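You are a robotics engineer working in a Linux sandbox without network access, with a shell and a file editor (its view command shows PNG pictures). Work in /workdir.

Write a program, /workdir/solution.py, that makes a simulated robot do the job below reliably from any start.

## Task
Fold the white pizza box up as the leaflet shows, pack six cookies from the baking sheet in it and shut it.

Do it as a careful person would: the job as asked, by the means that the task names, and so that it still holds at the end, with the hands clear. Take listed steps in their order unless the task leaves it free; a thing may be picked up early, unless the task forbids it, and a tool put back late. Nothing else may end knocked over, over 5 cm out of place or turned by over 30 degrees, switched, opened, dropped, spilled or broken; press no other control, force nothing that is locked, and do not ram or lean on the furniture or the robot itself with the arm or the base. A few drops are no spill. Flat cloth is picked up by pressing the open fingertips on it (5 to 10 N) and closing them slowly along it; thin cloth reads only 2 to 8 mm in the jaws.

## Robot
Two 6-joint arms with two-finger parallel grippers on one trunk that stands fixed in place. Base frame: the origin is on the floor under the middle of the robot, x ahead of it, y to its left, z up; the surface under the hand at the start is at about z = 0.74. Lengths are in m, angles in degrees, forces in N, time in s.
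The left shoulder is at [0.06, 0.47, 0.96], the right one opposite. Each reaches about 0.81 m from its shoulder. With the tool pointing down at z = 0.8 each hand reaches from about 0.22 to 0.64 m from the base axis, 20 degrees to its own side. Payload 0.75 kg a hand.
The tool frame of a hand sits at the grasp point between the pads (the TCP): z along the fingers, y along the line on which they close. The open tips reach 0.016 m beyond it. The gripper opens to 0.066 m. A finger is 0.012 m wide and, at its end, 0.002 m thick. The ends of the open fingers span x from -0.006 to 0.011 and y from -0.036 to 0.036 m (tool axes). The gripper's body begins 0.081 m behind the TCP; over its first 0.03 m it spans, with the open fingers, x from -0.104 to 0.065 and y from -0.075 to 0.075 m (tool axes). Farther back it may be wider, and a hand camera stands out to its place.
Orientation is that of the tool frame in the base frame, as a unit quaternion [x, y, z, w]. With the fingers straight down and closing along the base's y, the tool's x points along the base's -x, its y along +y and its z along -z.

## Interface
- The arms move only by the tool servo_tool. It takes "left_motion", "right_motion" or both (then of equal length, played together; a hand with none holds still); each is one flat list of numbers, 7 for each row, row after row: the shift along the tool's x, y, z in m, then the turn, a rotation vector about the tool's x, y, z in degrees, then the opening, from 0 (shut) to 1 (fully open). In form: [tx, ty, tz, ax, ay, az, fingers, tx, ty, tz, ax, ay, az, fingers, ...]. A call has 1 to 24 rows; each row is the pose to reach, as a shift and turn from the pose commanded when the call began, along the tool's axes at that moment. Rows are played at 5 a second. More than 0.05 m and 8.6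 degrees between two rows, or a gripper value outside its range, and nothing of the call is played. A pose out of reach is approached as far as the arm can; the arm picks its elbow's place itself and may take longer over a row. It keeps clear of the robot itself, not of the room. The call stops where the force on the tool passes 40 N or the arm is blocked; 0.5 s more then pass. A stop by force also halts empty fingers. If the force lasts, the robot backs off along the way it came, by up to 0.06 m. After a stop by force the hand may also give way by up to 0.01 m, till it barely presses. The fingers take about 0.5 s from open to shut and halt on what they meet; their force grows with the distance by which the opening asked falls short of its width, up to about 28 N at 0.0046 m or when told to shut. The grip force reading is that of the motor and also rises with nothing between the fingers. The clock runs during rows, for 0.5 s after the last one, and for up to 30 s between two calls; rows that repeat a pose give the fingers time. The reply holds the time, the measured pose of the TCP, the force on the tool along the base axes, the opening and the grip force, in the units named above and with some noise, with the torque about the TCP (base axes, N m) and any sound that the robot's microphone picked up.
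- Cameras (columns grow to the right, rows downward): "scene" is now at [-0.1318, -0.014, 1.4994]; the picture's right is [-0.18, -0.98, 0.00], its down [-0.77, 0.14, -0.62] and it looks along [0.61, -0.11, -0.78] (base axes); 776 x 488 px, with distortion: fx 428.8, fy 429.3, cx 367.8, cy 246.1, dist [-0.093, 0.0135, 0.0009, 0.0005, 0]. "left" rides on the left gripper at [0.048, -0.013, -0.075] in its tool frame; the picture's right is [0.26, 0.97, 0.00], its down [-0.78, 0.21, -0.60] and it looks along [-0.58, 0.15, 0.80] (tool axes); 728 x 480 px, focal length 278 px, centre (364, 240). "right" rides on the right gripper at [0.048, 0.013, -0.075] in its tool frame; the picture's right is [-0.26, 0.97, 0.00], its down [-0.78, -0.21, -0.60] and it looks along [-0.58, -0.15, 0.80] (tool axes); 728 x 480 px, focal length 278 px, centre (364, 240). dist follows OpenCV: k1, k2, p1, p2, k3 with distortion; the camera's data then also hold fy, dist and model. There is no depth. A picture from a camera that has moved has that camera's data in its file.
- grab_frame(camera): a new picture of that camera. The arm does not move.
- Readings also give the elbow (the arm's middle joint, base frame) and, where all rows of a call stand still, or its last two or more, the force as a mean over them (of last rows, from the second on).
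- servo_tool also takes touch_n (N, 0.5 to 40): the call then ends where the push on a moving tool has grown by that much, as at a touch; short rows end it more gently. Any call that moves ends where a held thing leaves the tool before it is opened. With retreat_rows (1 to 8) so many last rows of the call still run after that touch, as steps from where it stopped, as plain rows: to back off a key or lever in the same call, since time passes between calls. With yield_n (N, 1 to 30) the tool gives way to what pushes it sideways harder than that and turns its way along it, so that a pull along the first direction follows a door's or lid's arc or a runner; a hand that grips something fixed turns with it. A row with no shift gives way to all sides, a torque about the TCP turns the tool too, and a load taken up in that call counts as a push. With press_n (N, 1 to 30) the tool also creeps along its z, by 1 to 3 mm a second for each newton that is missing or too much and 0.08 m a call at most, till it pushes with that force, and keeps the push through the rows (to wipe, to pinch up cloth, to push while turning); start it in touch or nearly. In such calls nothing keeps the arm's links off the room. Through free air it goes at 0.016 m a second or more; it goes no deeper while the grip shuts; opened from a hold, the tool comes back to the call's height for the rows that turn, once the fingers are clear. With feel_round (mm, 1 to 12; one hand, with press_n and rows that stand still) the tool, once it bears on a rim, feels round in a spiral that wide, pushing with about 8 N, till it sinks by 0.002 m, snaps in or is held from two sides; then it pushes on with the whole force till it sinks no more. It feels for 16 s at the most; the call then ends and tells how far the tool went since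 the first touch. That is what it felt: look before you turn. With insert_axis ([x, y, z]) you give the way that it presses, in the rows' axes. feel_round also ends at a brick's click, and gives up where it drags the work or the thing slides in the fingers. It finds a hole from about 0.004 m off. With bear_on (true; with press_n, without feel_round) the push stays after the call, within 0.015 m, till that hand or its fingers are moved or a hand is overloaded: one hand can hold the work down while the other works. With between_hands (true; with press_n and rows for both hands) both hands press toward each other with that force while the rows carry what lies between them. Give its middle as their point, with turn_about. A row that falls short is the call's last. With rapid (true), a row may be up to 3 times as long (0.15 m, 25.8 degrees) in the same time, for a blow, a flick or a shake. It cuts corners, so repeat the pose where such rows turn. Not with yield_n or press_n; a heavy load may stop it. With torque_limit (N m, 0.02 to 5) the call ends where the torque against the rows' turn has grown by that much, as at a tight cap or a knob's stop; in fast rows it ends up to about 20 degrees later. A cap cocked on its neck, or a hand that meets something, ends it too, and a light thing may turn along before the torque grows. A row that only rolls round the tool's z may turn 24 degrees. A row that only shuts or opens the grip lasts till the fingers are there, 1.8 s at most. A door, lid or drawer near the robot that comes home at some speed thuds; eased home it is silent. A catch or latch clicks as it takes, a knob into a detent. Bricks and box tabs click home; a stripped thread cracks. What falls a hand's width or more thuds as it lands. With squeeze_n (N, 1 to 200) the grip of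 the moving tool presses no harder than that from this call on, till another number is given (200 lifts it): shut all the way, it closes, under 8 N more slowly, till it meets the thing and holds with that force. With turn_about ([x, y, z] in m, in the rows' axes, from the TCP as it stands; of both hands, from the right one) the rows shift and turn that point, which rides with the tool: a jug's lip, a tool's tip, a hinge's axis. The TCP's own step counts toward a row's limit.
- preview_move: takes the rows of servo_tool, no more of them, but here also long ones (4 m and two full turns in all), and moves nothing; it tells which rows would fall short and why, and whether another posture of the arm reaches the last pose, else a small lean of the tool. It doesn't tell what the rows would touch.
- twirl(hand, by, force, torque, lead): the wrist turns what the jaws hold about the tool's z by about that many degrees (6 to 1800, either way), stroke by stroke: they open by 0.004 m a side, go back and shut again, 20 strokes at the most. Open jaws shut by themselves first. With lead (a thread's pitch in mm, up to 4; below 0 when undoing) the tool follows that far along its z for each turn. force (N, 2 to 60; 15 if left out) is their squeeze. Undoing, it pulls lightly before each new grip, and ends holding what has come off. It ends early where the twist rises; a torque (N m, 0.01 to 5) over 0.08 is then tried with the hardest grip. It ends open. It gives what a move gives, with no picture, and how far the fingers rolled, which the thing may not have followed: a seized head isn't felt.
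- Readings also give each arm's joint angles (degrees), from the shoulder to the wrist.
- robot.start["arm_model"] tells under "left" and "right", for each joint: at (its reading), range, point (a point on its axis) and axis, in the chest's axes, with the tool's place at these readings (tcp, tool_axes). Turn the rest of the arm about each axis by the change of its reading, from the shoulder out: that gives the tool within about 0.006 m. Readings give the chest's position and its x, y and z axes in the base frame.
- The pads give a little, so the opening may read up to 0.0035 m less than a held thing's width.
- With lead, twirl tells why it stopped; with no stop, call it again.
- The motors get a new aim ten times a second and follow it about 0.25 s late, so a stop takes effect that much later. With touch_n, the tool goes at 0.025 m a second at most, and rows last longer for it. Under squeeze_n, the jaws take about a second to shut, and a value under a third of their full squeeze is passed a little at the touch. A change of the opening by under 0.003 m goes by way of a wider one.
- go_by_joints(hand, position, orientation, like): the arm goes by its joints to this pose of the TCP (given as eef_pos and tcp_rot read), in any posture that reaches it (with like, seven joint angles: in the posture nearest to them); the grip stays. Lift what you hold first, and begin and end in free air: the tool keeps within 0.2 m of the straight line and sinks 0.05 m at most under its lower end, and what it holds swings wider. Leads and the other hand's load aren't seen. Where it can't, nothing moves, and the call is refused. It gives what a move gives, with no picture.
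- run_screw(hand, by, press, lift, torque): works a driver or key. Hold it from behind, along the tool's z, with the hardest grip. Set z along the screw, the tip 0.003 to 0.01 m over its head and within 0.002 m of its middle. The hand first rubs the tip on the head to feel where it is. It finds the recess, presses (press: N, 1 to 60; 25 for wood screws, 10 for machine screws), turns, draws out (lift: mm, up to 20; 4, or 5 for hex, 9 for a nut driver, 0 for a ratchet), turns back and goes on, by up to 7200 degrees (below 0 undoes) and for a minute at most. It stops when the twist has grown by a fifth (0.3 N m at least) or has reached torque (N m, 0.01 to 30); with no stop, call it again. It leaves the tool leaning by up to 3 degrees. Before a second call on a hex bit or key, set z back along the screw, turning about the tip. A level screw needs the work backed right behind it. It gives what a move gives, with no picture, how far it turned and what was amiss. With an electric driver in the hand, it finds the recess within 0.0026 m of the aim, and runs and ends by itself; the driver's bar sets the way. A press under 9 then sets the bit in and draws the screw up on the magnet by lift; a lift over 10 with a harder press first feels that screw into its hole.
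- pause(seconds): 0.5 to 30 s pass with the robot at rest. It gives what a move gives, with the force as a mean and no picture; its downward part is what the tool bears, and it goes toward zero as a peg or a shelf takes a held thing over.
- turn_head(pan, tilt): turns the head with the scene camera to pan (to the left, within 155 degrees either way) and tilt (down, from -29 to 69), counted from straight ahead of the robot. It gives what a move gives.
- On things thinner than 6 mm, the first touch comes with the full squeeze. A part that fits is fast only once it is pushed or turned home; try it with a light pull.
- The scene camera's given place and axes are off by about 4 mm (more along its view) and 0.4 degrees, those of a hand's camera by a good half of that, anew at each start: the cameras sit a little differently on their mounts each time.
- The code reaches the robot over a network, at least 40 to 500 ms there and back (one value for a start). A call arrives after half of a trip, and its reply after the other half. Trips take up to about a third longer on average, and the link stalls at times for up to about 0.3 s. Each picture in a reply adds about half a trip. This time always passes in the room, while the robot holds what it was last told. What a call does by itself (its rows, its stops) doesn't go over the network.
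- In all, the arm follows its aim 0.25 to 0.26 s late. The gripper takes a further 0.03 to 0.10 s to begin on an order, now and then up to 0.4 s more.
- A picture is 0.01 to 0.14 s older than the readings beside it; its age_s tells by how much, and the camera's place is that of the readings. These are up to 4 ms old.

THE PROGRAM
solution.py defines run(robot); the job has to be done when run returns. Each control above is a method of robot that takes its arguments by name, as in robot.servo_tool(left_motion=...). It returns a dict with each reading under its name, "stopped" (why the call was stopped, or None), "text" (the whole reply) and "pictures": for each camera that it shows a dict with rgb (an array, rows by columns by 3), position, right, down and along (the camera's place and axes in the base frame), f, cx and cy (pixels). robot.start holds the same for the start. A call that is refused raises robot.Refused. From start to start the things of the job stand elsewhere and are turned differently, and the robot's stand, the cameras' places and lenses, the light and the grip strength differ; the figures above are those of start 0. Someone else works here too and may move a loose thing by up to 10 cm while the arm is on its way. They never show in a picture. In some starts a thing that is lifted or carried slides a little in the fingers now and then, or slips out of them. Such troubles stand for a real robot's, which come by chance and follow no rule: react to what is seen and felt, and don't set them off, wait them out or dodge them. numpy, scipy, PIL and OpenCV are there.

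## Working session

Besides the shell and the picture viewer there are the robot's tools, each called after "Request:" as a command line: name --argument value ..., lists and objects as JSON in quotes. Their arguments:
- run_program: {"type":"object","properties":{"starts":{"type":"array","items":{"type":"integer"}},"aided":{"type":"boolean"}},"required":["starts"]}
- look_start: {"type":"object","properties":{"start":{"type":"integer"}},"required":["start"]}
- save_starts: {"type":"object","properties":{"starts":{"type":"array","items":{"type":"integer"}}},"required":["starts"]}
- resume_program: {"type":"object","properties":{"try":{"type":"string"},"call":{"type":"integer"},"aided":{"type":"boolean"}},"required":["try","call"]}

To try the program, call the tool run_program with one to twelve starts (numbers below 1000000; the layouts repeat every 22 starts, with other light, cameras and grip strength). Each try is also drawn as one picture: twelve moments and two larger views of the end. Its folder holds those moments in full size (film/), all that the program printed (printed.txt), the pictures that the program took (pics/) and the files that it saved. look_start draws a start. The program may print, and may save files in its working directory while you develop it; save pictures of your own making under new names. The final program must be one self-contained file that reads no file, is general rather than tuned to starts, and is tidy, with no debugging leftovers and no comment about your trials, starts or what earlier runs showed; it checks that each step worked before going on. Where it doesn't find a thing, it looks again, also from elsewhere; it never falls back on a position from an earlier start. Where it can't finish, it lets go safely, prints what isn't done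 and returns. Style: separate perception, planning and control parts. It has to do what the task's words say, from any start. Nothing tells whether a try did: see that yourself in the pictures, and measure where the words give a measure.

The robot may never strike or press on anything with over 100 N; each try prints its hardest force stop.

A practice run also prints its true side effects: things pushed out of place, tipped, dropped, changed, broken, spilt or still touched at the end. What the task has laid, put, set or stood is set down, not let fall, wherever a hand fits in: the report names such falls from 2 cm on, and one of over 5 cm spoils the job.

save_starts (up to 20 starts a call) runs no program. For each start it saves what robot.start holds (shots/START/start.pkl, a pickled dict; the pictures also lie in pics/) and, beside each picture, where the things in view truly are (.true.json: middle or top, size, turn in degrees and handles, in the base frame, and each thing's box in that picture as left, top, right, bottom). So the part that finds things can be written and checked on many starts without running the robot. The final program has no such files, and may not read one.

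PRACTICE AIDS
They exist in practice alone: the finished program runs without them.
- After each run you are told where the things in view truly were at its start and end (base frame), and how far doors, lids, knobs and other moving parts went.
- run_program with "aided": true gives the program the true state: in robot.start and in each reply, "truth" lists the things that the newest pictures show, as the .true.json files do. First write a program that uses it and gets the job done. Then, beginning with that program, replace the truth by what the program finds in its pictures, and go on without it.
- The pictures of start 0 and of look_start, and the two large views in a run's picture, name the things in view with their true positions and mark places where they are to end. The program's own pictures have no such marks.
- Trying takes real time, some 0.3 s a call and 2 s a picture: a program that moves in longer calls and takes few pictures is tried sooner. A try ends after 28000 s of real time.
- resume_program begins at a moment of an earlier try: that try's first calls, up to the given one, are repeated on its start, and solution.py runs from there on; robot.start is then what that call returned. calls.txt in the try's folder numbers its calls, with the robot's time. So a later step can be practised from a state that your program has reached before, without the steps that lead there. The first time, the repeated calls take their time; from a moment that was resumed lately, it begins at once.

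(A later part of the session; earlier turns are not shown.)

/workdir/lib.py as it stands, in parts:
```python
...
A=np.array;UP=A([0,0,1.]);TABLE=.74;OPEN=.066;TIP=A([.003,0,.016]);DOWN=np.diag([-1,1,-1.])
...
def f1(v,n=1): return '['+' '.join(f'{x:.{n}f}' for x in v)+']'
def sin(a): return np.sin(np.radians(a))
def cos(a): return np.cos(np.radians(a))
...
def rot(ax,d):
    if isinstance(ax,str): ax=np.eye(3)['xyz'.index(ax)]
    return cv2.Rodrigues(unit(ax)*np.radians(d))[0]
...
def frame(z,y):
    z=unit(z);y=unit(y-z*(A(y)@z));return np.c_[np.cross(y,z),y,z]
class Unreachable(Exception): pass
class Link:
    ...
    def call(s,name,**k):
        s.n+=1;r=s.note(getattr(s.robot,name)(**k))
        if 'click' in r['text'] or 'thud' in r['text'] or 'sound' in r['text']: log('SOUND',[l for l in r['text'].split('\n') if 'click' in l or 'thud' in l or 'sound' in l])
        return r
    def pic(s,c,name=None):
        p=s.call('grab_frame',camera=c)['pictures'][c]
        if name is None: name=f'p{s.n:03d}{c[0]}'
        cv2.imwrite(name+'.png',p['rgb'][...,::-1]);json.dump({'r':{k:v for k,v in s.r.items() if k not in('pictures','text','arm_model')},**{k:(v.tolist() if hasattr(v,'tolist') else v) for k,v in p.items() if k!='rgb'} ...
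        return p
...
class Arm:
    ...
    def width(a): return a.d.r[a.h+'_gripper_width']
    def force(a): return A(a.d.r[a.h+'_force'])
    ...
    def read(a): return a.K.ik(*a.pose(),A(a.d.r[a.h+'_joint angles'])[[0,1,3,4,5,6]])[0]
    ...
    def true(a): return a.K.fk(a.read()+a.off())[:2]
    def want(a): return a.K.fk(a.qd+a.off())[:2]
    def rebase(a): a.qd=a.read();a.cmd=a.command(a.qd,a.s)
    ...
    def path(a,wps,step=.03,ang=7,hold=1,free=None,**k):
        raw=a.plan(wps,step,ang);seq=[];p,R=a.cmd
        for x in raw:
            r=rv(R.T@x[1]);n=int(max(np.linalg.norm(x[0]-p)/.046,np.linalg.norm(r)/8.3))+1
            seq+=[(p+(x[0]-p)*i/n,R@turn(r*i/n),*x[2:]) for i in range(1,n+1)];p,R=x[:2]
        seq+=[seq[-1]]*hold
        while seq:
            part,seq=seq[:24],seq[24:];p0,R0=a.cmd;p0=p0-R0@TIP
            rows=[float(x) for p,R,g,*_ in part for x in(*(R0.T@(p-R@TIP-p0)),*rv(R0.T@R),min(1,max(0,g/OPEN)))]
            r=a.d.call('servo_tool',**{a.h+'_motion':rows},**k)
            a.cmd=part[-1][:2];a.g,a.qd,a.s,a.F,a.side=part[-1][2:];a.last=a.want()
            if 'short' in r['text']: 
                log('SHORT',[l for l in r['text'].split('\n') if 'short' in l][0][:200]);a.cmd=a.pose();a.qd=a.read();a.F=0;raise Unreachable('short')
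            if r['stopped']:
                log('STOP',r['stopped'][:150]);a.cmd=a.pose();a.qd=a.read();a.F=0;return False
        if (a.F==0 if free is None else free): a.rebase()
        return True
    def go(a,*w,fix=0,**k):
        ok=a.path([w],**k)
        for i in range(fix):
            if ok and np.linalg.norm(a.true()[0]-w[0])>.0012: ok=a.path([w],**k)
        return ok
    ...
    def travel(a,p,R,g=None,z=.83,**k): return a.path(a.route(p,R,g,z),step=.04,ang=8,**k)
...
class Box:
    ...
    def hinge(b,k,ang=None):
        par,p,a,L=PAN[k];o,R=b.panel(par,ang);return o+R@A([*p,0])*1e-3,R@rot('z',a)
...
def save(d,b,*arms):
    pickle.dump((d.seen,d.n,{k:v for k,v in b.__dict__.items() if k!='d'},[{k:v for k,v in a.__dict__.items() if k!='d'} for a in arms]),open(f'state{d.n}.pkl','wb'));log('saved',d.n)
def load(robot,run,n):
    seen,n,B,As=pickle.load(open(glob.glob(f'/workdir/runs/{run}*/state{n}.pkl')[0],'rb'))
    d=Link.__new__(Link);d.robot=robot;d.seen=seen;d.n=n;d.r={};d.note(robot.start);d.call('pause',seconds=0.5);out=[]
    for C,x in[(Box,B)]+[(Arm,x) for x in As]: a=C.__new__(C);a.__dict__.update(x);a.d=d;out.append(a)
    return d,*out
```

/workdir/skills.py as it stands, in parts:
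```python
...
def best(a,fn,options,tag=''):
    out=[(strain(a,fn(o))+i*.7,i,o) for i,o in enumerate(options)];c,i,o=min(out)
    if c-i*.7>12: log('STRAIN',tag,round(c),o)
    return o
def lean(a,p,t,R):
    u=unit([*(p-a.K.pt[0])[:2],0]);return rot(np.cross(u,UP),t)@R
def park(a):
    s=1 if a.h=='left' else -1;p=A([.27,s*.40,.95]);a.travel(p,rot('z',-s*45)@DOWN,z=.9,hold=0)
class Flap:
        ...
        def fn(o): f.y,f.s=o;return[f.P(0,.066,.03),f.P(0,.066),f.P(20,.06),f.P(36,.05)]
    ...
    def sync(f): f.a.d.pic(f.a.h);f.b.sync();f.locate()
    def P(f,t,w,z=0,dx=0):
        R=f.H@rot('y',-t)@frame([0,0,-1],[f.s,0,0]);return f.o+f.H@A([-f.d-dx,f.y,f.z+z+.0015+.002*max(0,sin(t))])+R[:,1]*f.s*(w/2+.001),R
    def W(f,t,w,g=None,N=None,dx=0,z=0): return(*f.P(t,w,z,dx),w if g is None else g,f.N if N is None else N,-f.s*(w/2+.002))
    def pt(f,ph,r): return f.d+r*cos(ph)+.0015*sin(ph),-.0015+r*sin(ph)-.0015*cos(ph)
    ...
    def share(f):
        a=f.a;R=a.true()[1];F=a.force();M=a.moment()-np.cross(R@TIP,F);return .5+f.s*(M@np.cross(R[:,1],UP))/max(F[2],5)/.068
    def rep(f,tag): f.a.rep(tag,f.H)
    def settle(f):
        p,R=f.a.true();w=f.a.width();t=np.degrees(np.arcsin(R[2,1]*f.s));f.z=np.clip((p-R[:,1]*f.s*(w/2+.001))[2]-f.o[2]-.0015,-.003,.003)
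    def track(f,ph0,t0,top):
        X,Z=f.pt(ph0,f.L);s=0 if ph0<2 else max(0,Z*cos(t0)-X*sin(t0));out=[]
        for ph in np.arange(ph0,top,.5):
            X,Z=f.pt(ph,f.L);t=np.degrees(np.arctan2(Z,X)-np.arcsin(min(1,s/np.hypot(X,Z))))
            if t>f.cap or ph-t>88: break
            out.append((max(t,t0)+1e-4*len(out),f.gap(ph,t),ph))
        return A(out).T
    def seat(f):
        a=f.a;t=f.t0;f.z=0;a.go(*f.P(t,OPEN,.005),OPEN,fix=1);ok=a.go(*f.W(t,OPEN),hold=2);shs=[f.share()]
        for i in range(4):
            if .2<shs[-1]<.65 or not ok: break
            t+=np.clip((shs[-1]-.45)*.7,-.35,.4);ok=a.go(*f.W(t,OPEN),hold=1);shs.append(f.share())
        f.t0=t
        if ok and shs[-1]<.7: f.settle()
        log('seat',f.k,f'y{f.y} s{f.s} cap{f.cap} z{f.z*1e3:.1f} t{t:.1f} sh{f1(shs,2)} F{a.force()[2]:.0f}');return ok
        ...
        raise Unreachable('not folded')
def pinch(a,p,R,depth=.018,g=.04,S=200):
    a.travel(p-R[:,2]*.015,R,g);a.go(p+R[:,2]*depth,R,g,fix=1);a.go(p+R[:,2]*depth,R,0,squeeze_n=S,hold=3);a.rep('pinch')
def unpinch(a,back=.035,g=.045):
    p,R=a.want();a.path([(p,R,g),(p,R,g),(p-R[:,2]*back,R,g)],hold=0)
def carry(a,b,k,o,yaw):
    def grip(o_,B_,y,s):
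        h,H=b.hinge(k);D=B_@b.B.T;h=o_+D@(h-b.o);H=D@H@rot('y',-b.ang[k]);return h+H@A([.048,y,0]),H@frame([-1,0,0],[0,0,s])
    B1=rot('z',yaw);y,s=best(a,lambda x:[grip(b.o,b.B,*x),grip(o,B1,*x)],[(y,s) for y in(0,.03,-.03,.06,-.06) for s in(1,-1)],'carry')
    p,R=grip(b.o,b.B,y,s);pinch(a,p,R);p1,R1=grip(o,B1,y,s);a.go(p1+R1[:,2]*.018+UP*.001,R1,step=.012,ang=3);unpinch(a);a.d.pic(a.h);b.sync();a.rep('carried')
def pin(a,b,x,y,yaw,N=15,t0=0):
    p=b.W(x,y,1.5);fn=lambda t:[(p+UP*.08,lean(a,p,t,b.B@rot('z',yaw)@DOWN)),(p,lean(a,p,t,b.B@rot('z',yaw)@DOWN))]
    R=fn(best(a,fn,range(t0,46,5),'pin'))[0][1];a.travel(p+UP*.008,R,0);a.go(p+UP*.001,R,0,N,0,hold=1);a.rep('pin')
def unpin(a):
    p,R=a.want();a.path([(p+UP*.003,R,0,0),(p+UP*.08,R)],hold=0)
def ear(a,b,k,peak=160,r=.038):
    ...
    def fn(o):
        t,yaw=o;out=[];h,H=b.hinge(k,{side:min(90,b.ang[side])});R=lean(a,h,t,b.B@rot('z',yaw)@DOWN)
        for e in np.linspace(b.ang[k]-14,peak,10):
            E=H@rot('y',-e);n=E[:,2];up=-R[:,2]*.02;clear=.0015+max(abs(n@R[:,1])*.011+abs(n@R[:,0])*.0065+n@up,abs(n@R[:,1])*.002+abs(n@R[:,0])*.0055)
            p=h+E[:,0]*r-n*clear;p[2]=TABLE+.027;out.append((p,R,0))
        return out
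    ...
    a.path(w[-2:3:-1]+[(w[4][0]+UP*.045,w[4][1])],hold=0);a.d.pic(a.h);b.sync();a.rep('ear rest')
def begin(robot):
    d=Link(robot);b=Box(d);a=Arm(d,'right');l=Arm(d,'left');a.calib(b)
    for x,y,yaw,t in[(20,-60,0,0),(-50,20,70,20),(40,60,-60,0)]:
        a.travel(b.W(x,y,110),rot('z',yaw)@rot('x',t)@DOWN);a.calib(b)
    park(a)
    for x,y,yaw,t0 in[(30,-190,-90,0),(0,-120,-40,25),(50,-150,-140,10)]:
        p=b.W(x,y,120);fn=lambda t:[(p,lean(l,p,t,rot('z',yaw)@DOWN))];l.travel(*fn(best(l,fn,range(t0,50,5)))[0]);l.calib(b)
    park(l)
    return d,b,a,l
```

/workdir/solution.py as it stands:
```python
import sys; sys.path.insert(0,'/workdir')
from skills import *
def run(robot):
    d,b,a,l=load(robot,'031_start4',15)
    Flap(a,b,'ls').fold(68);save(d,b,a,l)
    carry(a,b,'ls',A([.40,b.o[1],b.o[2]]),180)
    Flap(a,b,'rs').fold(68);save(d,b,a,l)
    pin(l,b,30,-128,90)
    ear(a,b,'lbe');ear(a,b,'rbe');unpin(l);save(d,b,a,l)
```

```bash
cd /workdir; python3 - <<'E'
s=open('skills.py').read()
i=s.index("    def seat(f):");j=s.index("def pinch(")
s=s[:i]+'''    def seat(f,flat):
        a=f.a;t=f.t0+(0 if flat else .8);f.z=0;a.go(*f.P(t,OPEN,.005),OPEN,fix=1);ok=a.go(*f.W(t,OPEN),hold=1);shs=[f.share()]
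        for i in range(4*flat):
            if .3<shs[-1]<.8 or not ok: break
            t+=np.clip((shs[-1]-.55)*.7,-.35,.4);ok=a.go(*f.W(t,OPEN),hold=1);shs.append(f.share());f.t0=t
        if ok: f.settle();f.z-=.001*(shs[-1]>.7)
        f.msg=f'{f.k} {f.ph:.0f} d{f.d*1e3:.0f} z{f.z*1e3:.1f} t{t:.1f} sh{f1(shs,1)} F{a.force()[2]:.0f}';return t if ok else None
    def stroke(f,dwell):
        a=f.a;ph0=f.ph;flat=ph0<3;f.d=0;X,Z=f.pt(ph0,f.L);f.d=min(.018 if flat else .026,.063+max(0,Z-.012)*.12-X);t0=f.seat(flat)
        if t0 is None: return
        dx=.002;T,Wd,Ph=f.track(ph0,t0,22 if flat else 140);end=T[-1] if flat else f.cap;last=Ph[-1]-T[-1]>45;g=0 if last else Wd[-1]-.014
        if not a.path([f.W(t0,Wd[0],g,dx=dx)],squeeze_n=20 if flat else 8,hold=3): return
        seen=a.width();Wd=Wd+np.clip(seen-Wd[0],-.004,.004)
        ts=np.r_[t0+.3*np.arange(1,7),np.arange(t0+2.6,end-.5,1.2),end] if flat else np.r_[t0+1,np.arange(t0+3,end-1,3.5),end]
        way=lambda ts,dx:[f.W(t,np.interp(t,T,Wd),g,dx=dx) for t in ts]
        ok=a.path(way(ts,dx),hold=6 if last else 1);w=a.width();f.a.d.pic(a.h);f.rep(f.msg+f' w{seen*1e3:.0f} top {Ph[-1]:.0f} w{Wd[-1]*1e3:.0f}')
        if not ok: return
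        if dwell and last: a.d.call('pause',seconds=dwell)
        if w<.012 and last: return f.unroll()
        a.path(way(np.linspace(end,t0+3,int(end/6)+2)[1:],0)+[f.W(t0+2,OPEN)],hold=1)
    def unroll(f):
        a=f.a;p,R=a.true();t=np.degrees(np.arcsin(R[2,1]*f.s));h=p-R[:,2]*-max(0,p[2]-f.o[2])/-R[2,2];a.rebase();a.F=0
        Q=[f.H@rot('y',u)@f.H.T for u in np.linspace(0,t,6)[1:]];w=[(h+q@(p-h)+UP*.003,q@R) for q in Q]
        a.path(w+[(*w[-1],OPEN)],hold=1)
    def fold(f,rest,dwell=0):
        a=f.a;a.travel(*f.P(0,OPEN,.02),OPEN);f.sync();bad=0
        while f.ph<rest and bad<4:
            ph=f.ph;f.stroke(dwell);p,R=a.want();a.path([(p+UP*.004,R,None,0),(p+UP*.006,R,OPEN),f.P(0,OPEN,.012)],hold=0);f.sync();bad+=f.ph<ph+2
        a.go(*f.P(0,OPEN,.065),hold=0);f.sync();f.rep('rest')
        if f.ph<rest-8: raise Unreachable('not folded')
'''+s[j:]
s=s.replace("H=D@H@rot('y',-b.ang[k]);return h+H@A([.048,y,0]),H@frame([-1,0,0],[0,0,s])","H=D@H;return h+H@A([.024*cos(b.ang[k]),y,.048]),H@frame([0,0,-1],[s,0,0])")
s=s.replace("pinch(a,p,R);p1,R1","pinch(a,p,R,.025,.055);p1,R1").replace("p1+R1[:,2]*.018+UP*.001","p1+R1[:,2]*.025+UP*.001").replace("unpinch(a);a.d.pic(a.h);b.sync();a.rep('carried')","unpinch(a,.04,.06);a.d.pic(a.h);b.sync();a.rep('carried')")
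open('skills.py','w').write(s)
E
sed -i 's/fold(68)/fold(64)/g' solution.py
```

```text
(no output)
```

Request:
resume_program --try "031_start4" --call 15 --aided true

```text
start 4: the program crashed; ended at 198 s after 108 calls; force stops 2, the hardest at 47 N; side effects: cookie box front is still touched; picture: runs/037_start4/film.png
truly, at the start (base frame, m): white pizza box middle [0.381, -0.119, 0.741], turned 179.0 degrees; cookie middle [0.47, 0.293, 0.753], turned -70.0 degrees; white pizza box inside top [0.381, -0.121, 0.743], turned 179.0 degrees; cookie middle [0.306, 0.292, 0.753], turned 90.0 degrees; cookie middle [0.307, 0.212, 0.753], turned 140.0 degrees; cookie middle [0.388, 0.293, 0.753], turned -170.0 degrees; cookie middle [0.471, 0.213, 0.753], turned -20.0 degrees; cookie middle [0.389, 0.213, 0.753], turned -120.0 degrees; stand pillar middle [0.466, 0.402, 0.789], turned -90.0 degrees; stand pillar middle [0.518, 0.402, 0.789], turned -90.0 degrees; baking sheet middle [0.389, 0.253, 0.742], turned -90.0 degrees; wafer roll middle [0.566, 0.402, 0.783], turned -90.0 degrees; pink ice cream ball middle [0.476, 0.49, 0.771], turned -20.0 degrees; wafer roll middle [0.602, 0.402, 0.783], turned -90.0 degrees; purple ice cream ball middle [0.546, 0.49, 0.771], turned 120.0 degrees; white pizza box right front ear middle [0.263, 0.011, 0.741], turned to -0.0 degrees (shut 90.0, open 0.0)
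truly, at the end (base frame, m): white pizza box middle [0.426, -0.123, 0.742], turned 178.0 degrees; white pizza box inside top [0.426, -0.124, 0.743], turned 178.0 degrees; cookie middle [0.306, 0.292, 0.753], turned 90.0 degrees; cookie middle [0.307, 0.212, 0.753], turned 140.0 degrees; cookie middle [0.388, 0.293, 0.753], turned -170.0 degrees; cookie middle [0.471, 0.213, 0.753], turned -20.0 degrees; cookie middle [0.389, 0.213, 0.753], turned -120.0 degrees; white pizza box front wall middle [0.43, 0.003, 0.741], turned to -0.1 degrees (shut 90.0, open 0.0); white pizza box wall top middle [0.431, 0.03, 0.741], turned to 0.7 degrees (shut 90.0, open 0.0); white pizza box inner wall middle [0.432, 0.057, 0.742], turned to -0.0 degrees (shut 90.0, open 0.0); white pizza box right side middle [0.324, -0.119, 0.765], turned to 75.8 degrees (shut 90.0, open 0.0); white pizza box right front ear middle [0.327, 0.008, 0.765], turned to -1.1 degrees (shut 90.0, open 0.0); white pizza box right back ear middle [0.319, -0.245, 0.765], turned to -1.0 degrees (shut 90.0, open 0.0); white pizza box left front ear middle [0.535, 0.001, 0.764], turned to -0.5 degrees (shut 90.0, open 0.0); white pizza box back wall middle [0.422, -0.248, 0.742], turned to -0.0 degrees (shut 90.0, open 0.0); white pizza box left side middle [0.53, -0.126, 0.764], turned to 71.1 degrees (shut 90.0, open 0.0)
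truly, parts that move: white pizza box right front ear turns from 90 (shut) to 0 (open) degrees: -0 at the start, -5 to 0.2 on the way, -1.1 at the end; white pizza box right lid wing turns from 90 (shut) to 0 (open) degrees: 0 at the start, 0 to 0 on the way, 0 at the end; white pizza box lid turns from 90 (shut) to 0 (open) degrees: 0 at the start, 0 to 0 on the way, 0 at the end; white pizza box lid flap turns from 90 (shut) to 0 (open) degrees: 0 at the start, 0 to 0 on the way, 0 at the end; white pizza box right back ear turns from 90 (shut) to 0 (open) degrees: 0 at the start, -5 to 0.3 on the way, -1 at the end; white pizza box back wall turns from 90 (shut) to 0 (open) degrees: -0 at the start, -0.5 to 0.2 on the way, -0 at the end; white pizza box left side turns from 90 (shut) to 0 (open) degrees: 0 at the start, 0 to 134.3 on the way, 71.1 at the end; white pizza box left front ear turns from 90 (shut) to 0 (open) degrees: -0 at the start, -0.5 to -0 on the way, -0.5 at the end
Traceback (most recent call last):
  File "solution.py", line 9, in run
    ear(a,b,'lbe');ear(a,b,'rbe');unpin(l);save(d,b,a,l)
    ~~~^^^^^^^^^^^
  File "/workdir/skills.py", line 106, in ear
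    a.travel(w[0][0]+UP*.035,w[0][1],0);a.path(w,step=.012,hold=2);a.d.pic(a.h);a.rep(f'ear {o}')
    ~~~~~~~~^^^^^^^^^^^^^^^^^^^^^^^^^^^
  File "/workdir/lib.py", line 127, in travel
    def travel(a,p,R,g=None,z=.83,**k): return a.path(a.route(p,R,g,z),step=.04,ang=8,**k)
                                               ~~~~~~^^^^^^^^^^^^^^^^^^^^^^^^^^^^^^^^^^^^^
  File "/workdir/lib.py", line 111, in path
    log('SHORT',[l for l in r['text'].split('\n') if 'short' in l][0][:200]);a.cmd=a.pose();a.qd=a.read();a.F=0;raise Unreachable('short')
                                                                                                                ^^^^^^^^^^^^^^^^^^^^^^^^^^
lib.Unreachable: short
```

```bash
cd /workdir; for f in runs/037*/log.txt; do echo $f; cat $f | cut -c1-190; done
```

```text
runs/037_start4/log.txt
25 ls 0 d15 z-0.7 t-2.8 sh[0.2 0.5] F25 w60 top 22 w59 r e [-1.4 -0.6 -2.0] [-0.6 0.0 0.2] F [-3 -1 31] w 45.2 0 box[384 -119 741] 179
35 ls 0 d15 z-1.9 t-2.6 sh[0.9 0.7] F26 w61 top 22 w60 r e [2.8 -0.3 1.4] [0.3 -0.3 0.1] F [5 4 26] w 59.3 15 box[383 -119 741] 179 ls=22
44 ls 4 d15 z-0.6 t-1.8 sh[-0.0] F23 w62 top 59 w55 r e [-5.2 2.0 -5.3] [-0.7 0.5 0.3] F [-0 0 21] w 42.6 0 box[383 -119 741] 178 ls=10
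53 ls 8 d15 z-1.0 t-1.8 sh[-0.1] F27 w62 top 64 w54 r e [1.7 0.3 -1.5] [-0.1 -0.4 0.2] F [5 5 18] w 51.0 5 box[383 -118 741] 178 ls=62
62 ls 22 d18 z-0.9 t-1.8 sh[-0.2] F24 w59 top 83 w46 r e [0.0 1.5 -0.7] [-0.1 -0.1 0.2] F [4 3 18] w 44.9 5 box[380 -119 741] 179 ls=84
70 ls 33 d23 z-0.6 t-1.8 sh[-0.1] F26 w56 top 105 w32 r e [-4.8 0.2 -6.6] [-0.8 0.2 0.5] F [2 2 16] w 13.6 6 box[371 -122 741] 179 ls=134
75 rest r e [0.6 1.2 0.9] [0.2 -0.3 0.0] F [5 5 -2] w 66.0 0 box[359 -124 741] 179 ls=72
saved 75
78 pinch r e [-1.8 1.1 0.8] [0.1 0.3 -0.0] F [-4 -3 3] w 2.1 27 box[365 -122 741] 179 ls=88
81 carried r e [0.9 -1.9 1.1] [0.0 -0.5 0.1] F [2 1 -3] w 59.8 0 box[410 -125 742] 180 ls=72
89 rs 0 d15 z-0.5 t-2.6 sh[0.8] F25 w60 top 22 w59 r e [6.1 1.2 0.6] [0.7 -0.6 0.2] F [5 7 22] w 58.3 16 box[408 -125 741] 180 rs=21 ls=72
98 rs 7 d15 z0.4 t-1.8 sh[0.1] F24 w61 top 63 w54 r e [3.7 2.8 -1.7] [0.8 -0.6 0.3] F [5 6 24] w 52.4 6 box[408 -125 741] 180 rs=63 ls=72
106 rs 23 d18 z0.2 t-1.8 sh[-0.0] F33 w59 top 84 w46 r e [2.0 2.2 -1.4] [0.3 -0.9 0.2] F [2 4 22] w 43.7 7 box[410 -124 741] 180 rs=87 ls=71
STOP stopped in row 5 (right hand): the held thing left the tool; the commanded pose is now the measured one
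115 rs 44 d26 z0.1 t-1.8 sh[0.0] F30 w47 top 121 w17 r e [2.7 2.3 -1.7] [0.7 -1.0 0.4] F [6 6 25] w 15.9 5 box[422 -124 741] 178 rs=137 rfe=-5 rbe=-5 ls=71
STOP stopped in row 10 (right hand): the force on the tool passed its limit at 47 N (the readings are from after the stop); the commanded pose is now the m
120 rest r e [0.2 0.2 0.7] [0.1 0.1 -0.1] F [0 -0 -3] w 66.0 0 box[426 -123 741] 178 rs=76 ls=71
saved 120
STOP stopped in row 17 (left hand): the force on the tool passed its limit at 40 N (the readings are from after the stop) (hand on the other arm); the comm
122 pin l e [-1.0 1.2 1.8] [0.4 0.1 -0.2] F [-5 8 13] w 0.1 0 box[426 -123 742] 178 rs=76
SHORT right hand out of reach, approached as far as the arm can: row 3 (row 3: the arm would meet the other arm; short by 0.017 m and 6.0 degrees)
```

```bash
cd /workdir; python3 - <<'E'
s=open('skills.py').read()
s=s.replace("if .3<shs[-1]<.8 or not ok: break","if .55<shs[-1]<.93 or not ok: break").replace("np.clip((shs[-1]-.55)*.7,-.35,.4)","np.clip((shs[-1]-.75)*.7,-.4,.3)")
s=s.replace("t=f.t0+(0 if flat else .8)","t=f.t0+(0 if flat else .3 if f.ph<8 else 1)").replace("squeeze_n=20 if flat else 8","squeeze_n=20 if flat else 11 if ph0<7 else 8")
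s=s.replace("if w<.012 and last: return f.unroll()","if last and(w<Wd[-1]-.008 or w<.025): return f.unroll()")
s=s.replace("""    p=b.W(x,y,1.5);fn=lambda t:[(p+UP*.08,lean(a,p,t,b.B@rot('z',yaw)@DOWN)),(p,lean(a,p,t,b.B@rot('z',yaw)@DOWN))]
    R=fn(best(a,fn,range(t0,46,5),'pin'))[0][1]""","""    p=b.W(x,y,1.5);fn=lambda o:[(p+UP*z,lean(a,p,o[0],b.B@rot('z',o[1])@DOWN)) for z in(.08,0)]
    R=fn(best(a,fn,[(t,w) for t in range(t0,46,5) for w in yaw],'pin'))[0][1]""")
open('skills.py','w').write(s)
E
cat > solution.py <<'E'
import sys; sys.path.insert(0,'/workdir')
from skills import *
def run(robot):
    d,b,a,l=load(robot,'037_start4',120)
    a.travel(b.W(0,170,100),b.B@rot('z',180)@DOWN,0)
    pin(l,b,30,-128,(180,0),t0=10)
    ear(a,b,'lbe');ear(a,b,'rbe');unpin(l);save(d,b,a,l)
    l.travel(b.W(0,-230,110),lean(l,b.o,15,b.B@rot('z',180)@DOWN),0)
    pin(a,b,0,75,(180,0),t0=10)
    ear(l,b,'lfe');ear(l,b,'rfe');save(d,b,a,l);d.pic('scene')
E
```

```text
(no output)
```

Request:
resume_program --try "037_start4" --call 106 --aided true

```text
start 4: the program ran to its end; ended at 227 s after 29 calls; force stops 1, the hardest at 40 N; side effects: cookie box is still touched; picture: runs/038_start4/film.png
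truly, at the start (base frame, m): white pizza box middle [0.381, -0.119, 0.741], turned 179.0 degrees; cookie middle [0.47, 0.293, 0.753], turned -70.0 degrees; white pizza box inside top [0.381, -0.121, 0.743], turned 179.0 degrees; cookie middle [0.306, 0.292, 0.753], turned 90.0 degrees; cookie middle [0.307, 0.212, 0.753], turned 140.0 degrees; cookie middle [0.388, 0.293, 0.753], turned -170.0 degrees; cookie middle [0.471, 0.213, 0.753], turned -20.0 degrees; cookie middle [0.389, 0.213, 0.753], turned -120.0 degrees; stand pillar middle [0.466, 0.402, 0.789], turned -90.0 degrees; stand pillar middle [0.518, 0.402, 0.789], turned -90.0 degrees; baking sheet middle [0.389, 0.253, 0.742], turned -90.0 degrees; wafer roll middle [0.566, 0.402, 0.783], turned -90.0 degrees; pink ice cream ball middle [0.476, 0.49, 0.771], turned -20.0 degrees; wafer roll middle [0.602, 0.402, 0.783], turned -90.0 degrees; purple ice cream ball middle [0.546, 0.49, 0.771], turned 120.0 degrees; white pizza box right front ear middle [0.263, 0.011, 0.741], turned to -0.0 degrees (shut 90.0, open 0.0)
truly, at the end (base frame, m): white pizza box middle [0.355, -0.125, 0.741], turned -178.0 degrees; white pizza box inside top [0.355, -0.127, 0.743], turned -178.0 degrees; cookie middle [0.306, 0.292, 0.753], turned 90.0 degrees; cookie middle [0.307, 0.212, 0.753], turned 140.0 degrees; cookie middle [0.388, 0.293, 0.753], turned -170.0 degrees; cookie middle [0.389, 0.213, 0.753], turned -120.0 degrees; white pizza box back wall middle [0.359, -0.251, 0.742], turned to 0.2 degrees (shut 90.0, open 0.0); white pizza box right front ear middle [0.231, -0.002, 0.742], turned to 0.3 degrees (shut 90.0, open 0.0); white pizza box left back ear middle [0.467, -0.247, 0.763], turned to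 -0.3 degrees (shut 90.0, open 0.0); white pizza box right back ear middle [0.239, -0.254, 0.742], turned to 0.3 degrees (shut 90.0, open 0.0); white pizza box left side middle [0.463, -0.122, 0.763], turned to 62.8 degrees (shut 90.0, open 0.0); white pizza box front wall middle [0.351, 0.0, 0.742], turned to 0.0 degrees (shut 90.0, open 0.0); white pizza box wall top middle [0.35, 0.028, 0.742], turned to 0.6 degrees (shut 90.0, open 0.0); white pizza box right side middle [0.235, -0.129, 0.742], turned to 0.1 degrees (shut 90.0, open 0.0); white pizza box inner wall middle [0.35, 0.054, 0.742], turned to -0.0 degrees (shut 90.0, open 0.0); white pizza box lid middle [0.363, -0.372, 0.742], turned to -0.2 degrees (shut 90.0, open 0.0)
truly, parts that move: white pizza box right front ear turns from 90 (shut) to 0 (open) degrees: -0 at the start, -0 to 0.3 on the way, 0.3 at the end; white pizza box right lid wing turns from 90 (shut) to 0 (open) degrees: 0 at the start, 0 to 0 on the way, 0 at the end; white pizza box lid turns from 90 (shut) to 0 (open) degrees: 0 at the start, -0.2 to 0 on the way, -0.2 at the end; white pizza box lid flap turns from 90 (shut) to 0 (open) degrees: 0 at the start, 0 to 0 on the way, 0 at the end; white pizza box right back ear turns from 90 (shut) to 0 (open) degrees: 0 at the start, 0 to 0.3 on the way, 0.3 at the end; white pizza box back wall turns from 90 (shut) to 0 (open) degrees: -0 at the start, -0 to 0.5 on the way, 0.2 at the end; white pizza box left side turns from 90 (shut) to 0 (open) degrees: 0 at the start, 0 to 130.8 on the way, 62.8 at the end; white pizza box left front ear turns from 90 (shut) to 0 (open) degrees: -0 at the start, -0.5 to 161.5 on the way, 85.2 at the end
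```

```bash
cd /workdir; tail -12 runs/037_start4/calls.txt; for f in runs/038*/log.txt; do echo $f; cat $f | cut -c1-190; done
```

```text
112 177.6 s servo_tool
113 179.4 s servo_tool
114 184.1 s servo_tool
115 184.5 s grab_frame
116 187.2 s servo_tool
117 188.4 s servo_tool
118 188.6 s grab_frame
119 189.8 s servo_tool
120 189.9 s grab_frame
121 194.4 s servo_tool
122 195.9 s servo_tool
123 197.8 s servo_tool
runs/038_start4/log.txt
124 pin l e [-1.8 -0.4 1.8] [0.2 -0.1 -0.2] F [-4 6 24] w 0.3 22 box[353 -127 742] -178 ls=69
127 ear (0, 180) r e [-1.6 -1.1 -1.4] [-0.1 0.0 -0.5] F [-5 -4 0] w 0.0 22 box[353 -127 742] -178 ls=69
129 ear rest r e [-0.2 0.2 0.4] [0.2 0.4 0.2] F [1 0 -3] w 0.0 22 box[353 -127 742] -178 ls=69
132 ear (0, 180) r e [-1.3 -0.7 -2.0] [0.0 0.1 -0.1] F [-1 -2 -0] w 0.0 23 box[354 -127 742] -178 ls=69
134 ear rest r e [0.1 1.7 -0.0] [-0.3 0.4 0.2] F [1 0 -4] w 0.0 22 box[354 -127 742] -178 ls=69
saved 135
138 pin r e [-1.6 -4.3 -0.6] [-0.6 0.4 -0.2] F [-8 -9 26] w 0.0 22 box[354 -127 741] -178 ls=69
141 ear (20, 180) l e [-0.9 -2.9 2.1] [-0.1 -0.3 -0.2] F [-6 9 2] w 0.3 22 box[354 -126 741] -178 lfe=162 ls=63
143 ear rest l e [3.2 1.7 2.4] [-0.3 -0.2 0.3] F [2 -1 -2] w 0.3 22 box[355 -126 741] -178 lfe=85 ls=63
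146 ear (0, 180) l e [3.2 1.5 0.2] [-0.1 -0.1 0.5] F [-3 8 1] w 0.3 22 box[355 -126 741] -178 ls=63
148 ear rest l e [1.2 0.4 -0.8] [0.1 0.0 -0.4] F [1 -0 -3] w 0.3 22 box[355 -126 741] -178 ls=63
saved 148
```

```bash
cd /workdir; python3 - <<'E'
s=open('lib.py').read()
s=s.replace("""        seq+=[seq[-1]]*hold
""","""        g=a.g
        for i,x in enumerate(seq):
            rest=[y[2] for y in seq[i:]];final=all(abs(y-rest[-1])<.0032 for y in rest)
            want=rest[-1] if final else x[2]
            if abs(want-g)>=.0032: g=want
            seq[i]=(*x[:2],g,*x[3:])
        seq+=[seq[-1]]*hold
""")
open('lib.py','w').write(s)
s=open('skills.py').read()
s=s.replace("def begin(robot):",'''def D(a): return A([-cos(a),sin(a)])
def chain(ph,ps,r): return(48.2*D(ph)+6.9*D(ph+ps/2)+r*D(ph+ps)+1.5*D(ph+ps-90))*1e-3
def fpose(b,uz,tilt,w,x,s):
    o,H=b.hinge('fw');R=H@rot('y',tilt)@frame([0,0,-1],[s,0,0]);return o+H@A([-uz[0],x,uz[1]])+R[:,1]*s*(w/2+.001),R
def raise_front(l,b):
    th0=b.ang['fw']+b.ang['wt']+b.ang['iw'];ph0=b.ang['fw']
    def fn(o):
        th1,x,s=o;return[(*fpose(b,chain(ph,th-ph,27)-.0015*D(th-90),90-th,-.002,x,s),0) for ph,th in zip(np.linspace(ph0,93,10),np.linspace(max(th0,52),th1,10))]
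    o=best(l,fn,[(th,x,s) for th in(110,100,90,80,70) for x in(0,.03,-.03) for s in(1,-1)],'raise');w=fn(o);p,R,_=w[0]
    pinch(l,p-R[:,2]*.02,R,.02,.03,12);l.path(w,hold=3);l.d.pic(l.h);l.rep(f'raised {o}')
    p,R,_=w[-3];l.path(w[-2:-4:-1]+[(p,R,.05),(p,R,.05),(p-R[:,2]*.04,R)],hold=0);l.d.pic(l.h);b.sync();l.rep('front rest')
def roll_front(l,b):
    ph0=b.ang['fw'];ps0=b.ang['wt']+b.ang['iw']
    def fn(o):
        t1,x,s=o;out=[];c=chain(ph0,ps0,28);out.append((*fpose(b,c+[-.025,.004],35,.044,x,s),.044))
        for ph,ps,r,t in[(ph0,ps0,28,35),((ph0+74)/2,(ps0+55)/2,28,33),(74,55,28,30),(83,73,29,27),(89,90,30,24),(90,105,30,21),(90,120,30,18),(90,135,30,14),(90,150,30,10),(90,165,30,6),(90,180,30,0)]:
            c=chain(ph,ps,r);t=max(t,t1);w=.044 if ps<=90 else(c[0]+.0015)/cos(t)-.002;out.append((*fpose(b,c,t,w,x,s),w))
        return out
    o=best(l,fn,[(t,x,s) for t in(0,4,8,12) for x in(0,.025,-.025,.05,-.05) for s in(1,-1)],'roll');w=fn(o)
    l.travel(*w[0],z=.87)
    for i,j in((1,4),(4,6),(6,8),(8,10),(10,12)):
        l.path(w[i:j],step=.008,ang=4,hold=1,squeeze_n=200);l.d.pic(l.h);l.rep(f'roll {o}')
    l.go(*w[-1][:2],0,hold=4);l.d.pic(l.h);l.rep('shut');unpinch(l,.06,.04);l.d.pic(l.h);b.sync();l.rep('front done')
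def begin(robot):''')
open('skills.py','w').write(s)
E
cat > solution.py <<'E'
import sys; sys.path.insert(0,'/workdir')
from skills import *
def run(robot):
    d,b,a,l=begin(robot)
    Flap(a,b,'ls').fold(64)
    carry(a,b,'ls',A([.395,b.o[1],b.o[2]]),180)
    Flap(a,b,'rs').fold(64)
    carry(a,b,'rs',A([.36,b.o[1],b.o[2]]),180)
    a.travel(b.W(0,200,100),b.B@rot('z',180)@DOWN,0)
    pin(l,b,30,-128,(180,0),t0=10);d.pic('right');b.sync()
    ear(a,b,'lbe');ear(a,b,'rbe');unpin(l);park(a)
    Flap(l,b,'iw',ys=(0,.02,-.02)).fold(45)
    l.travel(b.W(0,-230,130),lean(l,b.o,15,b.B@rot('z',180)@DOWN),0)
    pin(a,b,0,75,(180,0),t0=10);d.pic('left');b.sync()
    ear(l,b,'lfe');ear(l,b,'rfe');save(d,b,a,l);d.pic('scene')
    raise_front(l,b);roll_front(l,b);unpin(a);d.pic('scene');save(d,b,a,l)
E
```

```text
(no output)
```

Request:
run_program --starts '[4,17]' --aided true

```text
start 4: the program crashed; ended at 264 s after 169 calls; force stops 4, the hardest at 40 N; side effects: none; picture: runs/039_start4/film.png
truly, at the start (base frame, m): white pizza box middle [0.381, -0.119, 0.741], turned 179.0 degrees; cookie middle [0.47, 0.293, 0.753], turned -70.0 degrees; white pizza box inside top [0.381, -0.121, 0.743], turned 179.0 degrees; cookie middle [0.306, 0.292, 0.753], turned 90.0 degrees; cookie middle [0.307, 0.212, 0.753], turned 140.0 degrees; cookie middle [0.388, 0.293, 0.753], turned -170.0 degrees; cookie middle [0.471, 0.213, 0.753], turned -20.0 degrees; cookie middle [0.389, 0.213, 0.753], turned -120.0 degrees; stand pillar middle [0.466, 0.402, 0.789], turned -90.0 degrees; stand pillar middle [0.518, 0.402, 0.789], turned -90.0 degrees; baking sheet middle [0.389, 0.253, 0.742], turned -90.0 degrees; wafer roll middle [0.566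, 0.402, 0.783], turned -90.0 degrees; pink ice cream ball middle [0.476, 0.49, 0.771], turned -20.0 degrees; wafer roll middle [0.602, 0.402, 0.783], turned -90.0 degrees; purple ice cream ball middle [0.546, 0.49, 0.771], turned 120.0 degrees; white pizza box right front ear middle [0.263, 0.011, 0.741], turned to -0.0 degrees (shut 90.0, open 0.0)
truly, at the end (base frame, m): white pizza box middle [0.388, -0.113, 0.742], turned -169.0 degrees; cookie middle [0.47, 0.293, 0.753], turned -70.0 degrees; white pizza box inside top [0.389, -0.114, 0.743], turned -169.0 degrees; cookie middle [0.306, 0.292, 0.753], turned 90.0 degrees; cookie middle [0.307, 0.212, 0.753], turned 140.0 degrees; cookie middle [0.388, 0.293, 0.753], turned -170.0 degrees; cookie middle [0.471, 0.213, 0.753], turned -20.0 degrees; cookie middle [0.389, 0.213, 0.753], turned -120.0 degrees; white pizza box inner wall middle [0.355, 0.064, 0.742], turned to 0.4 degrees (shut 90.0, open 0.0); white pizza box wall top middle [0.36, 0.038, 0.742], turned to 1.3 degrees (shut 90.0, open 0.0); white pizza box front wall middle [0.365, 0.011, 0.742], turned to -0.0 degrees (shut 90.0, open 0.0); white pizza box right front ear middle [0.262, -0.007, 0.764], turned to -1.2 degrees (shut 90.0, open 0.0); white pizza box left front ear middle [0.471, 0.032, 0.763], turned to -0.6 degrees (shut 90.0, open 0.0); white pizza box right side middle [0.286, -0.132, 0.764], turned to 71.2 degrees (shut 90.0, open 0.0); baking sheet middle [0.389, 0.253, 0.742], turned -90.0 degrees; white pizza box left side middle [0.494, -0.093, 0.763], turned to 64.1 degrees (shut 90.0, open 0.0)
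truly, parts that move: white pizza box right front ear turns from 90 (shut) to 0 (open) degrees: -0 at the start, -1.3 to 0.1 on the way, -1.2 at the end; white pizza box front wall turns from 90 (shut) to 0 (open) degrees: -0 at the start, -0.2 to 0.5 on the way, -0 at the end; white pizza box wall top turns from 90 (shut) to 0 (open) degrees: -0 at the start, -0 to 12 on the way, 1.3 at the end; white pizza box right side turns from 90 (shut) to 0 (open) degrees: 0 at the start, 0 to 132.9 on the way, 71.2 at the end; white pizza box inner wall turns from 90 (shut) to 0 (open) degrees: 0 at the start, 0 to 12.6 on the way, 0.4 at the end; white pizza box left front ear turns from 90 (shut) to 0 (open) degrees: -0 at the start, -0.7 to -0 on the way, -0.6 at the end; white pizza box left side turns from 90 (shut) to 0 (open) degrees: 0 at the start, 0 to 134.5 on the way, 64.1 at the end; white pizza box back wall turns from 90 (shut) to 0 (open) degrees: -0 at the start, -0.1 to 0.2 on the way, 0 at the end
Traceback (most recent call last):
  File "solution.py", line 12, in run
    Flap(l,b,'iw',ys=(0,.02,-.02)).fold(45)
    ~~~~~~~~~~~~~~~~~~~~~~~~~~~~~~~~~~~^^^^
  File "/workdir/skills.py", line 82, in fold
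    if f.ph<rest-8: raise Unreachable('not folded')
                    ^^^^^^^^^^^^^^^^^^^^^^^^^^^^^^^
lib.Unreachable: not folded

start 17: the program crashed; ended at 144 s after 102 calls; force stops 4, the hardest at 42 N; side effects: none; picture: runs/039_start17/film.png
truly, at the start (base frame, m): white pizza box middle [0.361, -0.142, 0.741], turned 168.0 degrees; cookie middle [0.332, 0.128, 0.753], turned 124.0 degrees; white pizza box inside top [0.361, -0.144, 0.743], turned 168.0 degrees; cookie middle [0.392, 0.225, 0.753], turned 74.0 degrees; cookie middle [0.313, 0.205, 0.753], turned 174.0 degrees; cookie middle [0.491, 0.167, 0.753], turned -76.0 degrees; cookie middle [0.472, 0.245, 0.753], turned -26.0 degrees; cookie middle [0.411, 0.147, 0.753], turned 24.0 degrees; stand pillar middle [0.466, 0.352, 0.789], turned -90.0 degrees; stand pillar middle [0.518, 0.352, 0.789], turned -90.0 degrees; baking sheet middle [0.402, 0.186, 0.742], turned 104.0 degrees; pink ice cream ball middle [0.476, 0.44, 0.771], turned -20.0 degrees; wafer roll middle [0.566, 0.352, 0.783], turned -90.0 degrees; purple ice cream ball middle [0.546, 0.44, 0.771], turned 120.0 degrees; wafer roll middle [0.602, 0.352, 0.783], turned -90.0 degrees; white pizza box right front ear middle [0.269, 0.007, 0.741], turned to -0.0 degrees (shut 90.0, open 0.0)
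truly, at the end (base frame, m): white pizza box middle [0.404, -0.145, 0.741], turned -179.0 degrees; cookie middle [0.332, 0.128, 0.753], turned 124.0 degrees; white pizza box inside top [0.404, -0.146, 0.743], turned -179.0 degrees; cookie middle [0.392, 0.225, 0.753], turned 74.0 degrees; cookie middle [0.313, 0.205, 0.753], turned 174.0 degrees; cookie middle [0.491, 0.167, 0.753], turned -76.0 degrees; cookie middle [0.472, 0.245, 0.753], turned -26.0 degrees; cookie middle [0.411, 0.147, 0.753], turned 24.0 degrees; white pizza box right side middle [0.283, -0.147, 0.742], turned to 0.3 degrees (shut 90.0, open 0.0); white pizza box right front ear middle [0.281, -0.02, 0.742], turned to 0.2 degrees (shut 90.0, open 0.0); white pizza box right back ear middle [0.286, -0.272, 0.742], turned to 0.6 degrees (shut 90.0, open 0.0); white pizza box front wall middle [0.401, -0.019, 0.742], turned to 0.2 degrees (shut 90.0, open 0.0); white pizza box back wall middle [0.407, -0.27, 0.741], turned to -0.0 degrees (shut 90.0, open 0.0); white pizza box wall top middle [0.401, 0.009, 0.742], turned to -0.1 degrees (shut 90.0, open 0.0); white pizza box inner wall middle [0.4, 0.035, 0.742], turned to -0.0 degrees (shut 90.0, open 0.0); white pizza box left side middle [0.51, -0.142, 0.764], turned to 67.7 degrees (shut 90.0, open 0.0)
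truly, parts that move: white pizza box right front ear turns from 90 (shut) to 0 (open) degrees: -0 at the start, -0 to 0.3 on the way, 0.2 at the end; white pizza box front wall turns from 90 (shut) to 0 (open) degrees: -0 at the start, -0 to 0.4 on the way, 0.2 at the end; white pizza box wall top turns from 90 (shut) to 0 (open) degrees: -0 at the start, -0.1 to -0 on the way, -0.1 at the end; white pizza box right side turns from 90 (shut) to 0 (open) degrees: 0 at the start, 0 to 0.8 on the way, 0.3 at the end; white pizza box inner wall turns from 90 (shut) to 0 (open) degrees: 0 at the start, 0 to 0 on the way, -0 at the end; white pizza box left side turns from 90 (shut) to 0 (open) degrees: 0 at the start, 0 to 129.3 on the way, 67.7 at the end; white pizza box left front ear turns from 90 (shut) to 0 (open) degrees: -0 at the start, -0 to -0 on the way, 0 at the end; white pizza box back wall turns from 90 (shut) to 0 (open) degrees: -0 at the start, -0.1 to 0.3 on the way, -0 at the end
Traceback (most recent call last):
  File "solution.py", line 7, in run
    Flap(a,b,'rs').fold(64)
    ~~~~~~~~~~~~~~~~~~~^^^^
  File "/workdir/skills.py", line 82, in fold
    if f.ph<rest-8: raise Unreachable('not folded')
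                    ^^^^^^^^^^^^^^^^^^^^^^^^^^^^^^^
lib.Unreachable: not folded
```

```bash
cd /workdir; for f in runs/039*/log.txt; do echo $f; grep -v calib $f | sed -E 's/ e \[[^]]*\] \[[^]]*\]//' | cut -c1-170; done
```

```text
runs/039_start17/log.txt
24 ls 0 d15 z3.0 t-2.9 sh[0.4 0.6] F34 w61 top 22 w60 r F [2 3 30] w 59.6 17 box[362 -142 741] 168 ls=21
33 ls 4 d15 z3.0 t-2.6 sh[0.4] F27 w61 top 61 w54 r F [3 -0 20] w 47.6 2 box[350 -144 741] 168 ls=50
42 ls 18 d17 z3.0 t-1.9 sh[0.4] F26 w63 top 76 w52 r F [5 4 14] w 44.6 5 box[338 -146 741] 168 ls=74
51 ls 28 d21 z2.9 t-1.9 sh[-0.0] F29 w55 top 94 w38 r F [2 5 11] w 2.3 16 box[322 -147 741] 169 ls=129
56 rest r F [5 5 -2] w 65.8 0 box[317 -151 741] 169 ls=68
60 pinch r F [-2 -1 1] w 1.7 33 box[323 -151 742] 169 ls=89
63 carried r F [1 1 -2] w 59.3 0 box[403 -149 741] -179 ls=68
75 rs 0 d15 z2.3 t-3.1 sh[-0.0 0.0 1.0 1.0 0.4] F24 w56 top 22 w56 r F [3 2 19] w 44.7 0 box[402 -149 741] -179 ls=68
STOP stopped in row 5 (right hand): the force on the tool passed its limit at 40 N (the readings are from after the stop); the commanded pose is now the me
STOP stopped in row 2 (right hand): the force on the tool passed its limit at 40 N (the readings are from after the stop); the commanded pose is now the me
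91 rs 0 d15 z1.3 t-2.9 sh[1.0 0.9] F30 w58 top 22 w57 r F [2 1 21] w 45.1 0 box[402 -146 741] -179 ls=68
STOP stopped in row 5 (right hand): the force on the tool passed its limit at 40 N (the readings are from after the stop); the commanded pose is now the me
STOP stopped in row 2 (right hand): the force on the tool passed its limit at 42 N (the readings are from after the stop); the commanded pose is now the me
102 rest r F [-0 0 -3] w 65.8 0 box[404 -145 741] -179 ls=68
runs/039_start4/log.txt
27 ls 0 d15 z-1.8 t-2.6 sh[0.4 1.1 0.5 0.9 0.7] F26 w61 top 22 w60 r F [5 5 26] w 59.6 15 box[383 -119 741] 178 ls=21
STOP stopped in row 15 (right hand): the force on the tool passed its limit at 40 N (the readings are from after the stop); the commanded pose is now the m
36 ls 4 d15 z-0.9 t-2.3 sh[0.4] F24 w61 top 61 w55 r F [-1 -1 -0] w 43.1 0 box[377 -120 741] 179 ls=22
44 ls 22 d18 z-1.0 t-1.6 sh[0.1] F25 w61 top 82 w48 r F [3 3 18] w 44.2 6 box[375 -120 741] 179 ls=83
53 ls 33 d23 z-1.1 t-1.6 sh[-0.1] F32 w54 top 104 w32 r F [2 2 18] w 13.4 6 box[369 -121 741] 179 ls=134
58 rest r F [6 4 -2] w 66.0 0 box[338 -131 741] -179 ls=70
62 pinch r F [2 2 8] w 2.2 28 box[346 -128 741] 180 ls=89
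65 carried r F [1 0 -3] w 59.8 0 box[402 -129 742] 180 ls=72
74 rs 0 d15 z0.1 t-2.4 sh[1.0 0.6] F25 w60 top 22 w59 r F [6 8 24] w 58.9 14 box[400 -128 741] 180 rs=21 ls=71
83 rs 7 d15 z0.1 t-2.1 sh[-0.0] F27 w61 top 64 w54 r F [5 7 25] w 53.6 5 box[400 -128 741] 180 rs=62 ls=71
92 rs 22 d18 z0.1 t-1.4 sh[0.1] F27 w61 top 82 w49 r F [2 3 20] w 44.8 5 box[401 -127 741] 180 rs=86 ls=71
STOP stopped in row 9 (right hand): the force on the tool passed its limit at 40 N (the readings are from after the stop); the commanded pose is now the me
101 rs 35 d24 z-0.1 t-1.4 sh[0.0] F34 w53 top 110 w29 r F [6 2 16] w 6.6 5 box[405 -127 741] 179 rs=133 ls=71
106 rest r F [-0 -0 -2] w 65.7 0 box[422 -130 741] 177 rs=71 ls=71
109 pinch r F [0 -1 1] w 1.8 28 box[418 -131 742] 177 rs=89 ls=71
112 carried r F [1 0 -3] w 60.0 0 box[355 -129 741] 180 rs=72 ls=71
115 pin l F [-4 5 25] w 0.0 22 box[355 -129 741] 180 rs=71
119 ear (0, 180) r F [-4 -4 2] w 0.0 21 box[355 -129 741] 180 lbe=165 ls=64
121 ear rest r F [0 -0 -3] w 0.0 22 box[355 -129 741] 180 lbe=87 ls=64
STOP stopped in row 21 (right hand): the force on the tool passed its limit at 40 N (the readings are from after the stop); the commanded pose is now the m
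124 ear (0, 180) r F [-0 0 2] w 0.0 1 box[381 -118 742] -172 rbe=8 rs=98
126 ear rest r F [2 1 -4] w 0.0 0 box[389 -114 741] -169 rbe=8 rs=72
STRAIN iw 5676 (0.02, 1)
STOP stopped in row 1 (left hand): the force on the tool passed its limit at 40 N (the readings are from after the stop); the commanded pose is now the mea
143 iw 2 d12 z1.5 t-2.6 sh[1.1 0.8] F26 w57 top 22 w56 l F [16 5 29] w 56.1 16 box[388 -113 741] -169 iw=12 wt=11 rs=71 ls=64
152 iw 2 d12 z1.3 t-2.6 sh[0.9] F28 w59 top 22 w58 l F [14 5 27] w 57.7 15 box[388 -113 741] -169 iw=12 wt=12 rs=71 ls=64
164 iw 2 d12 z2.1 t-2.9 sh[0.4 0.5 1.0 0.6] F31 w58 top 22 w57 l F [15 6 27] w 56.6 16 box[388 -111 741] -169 iw=13 wt=12 rs=71 ls=64
169 rest l F [-0 0 -3] w 66.0 0 box[388 -113 742] -169 rs=71 ls=64
```

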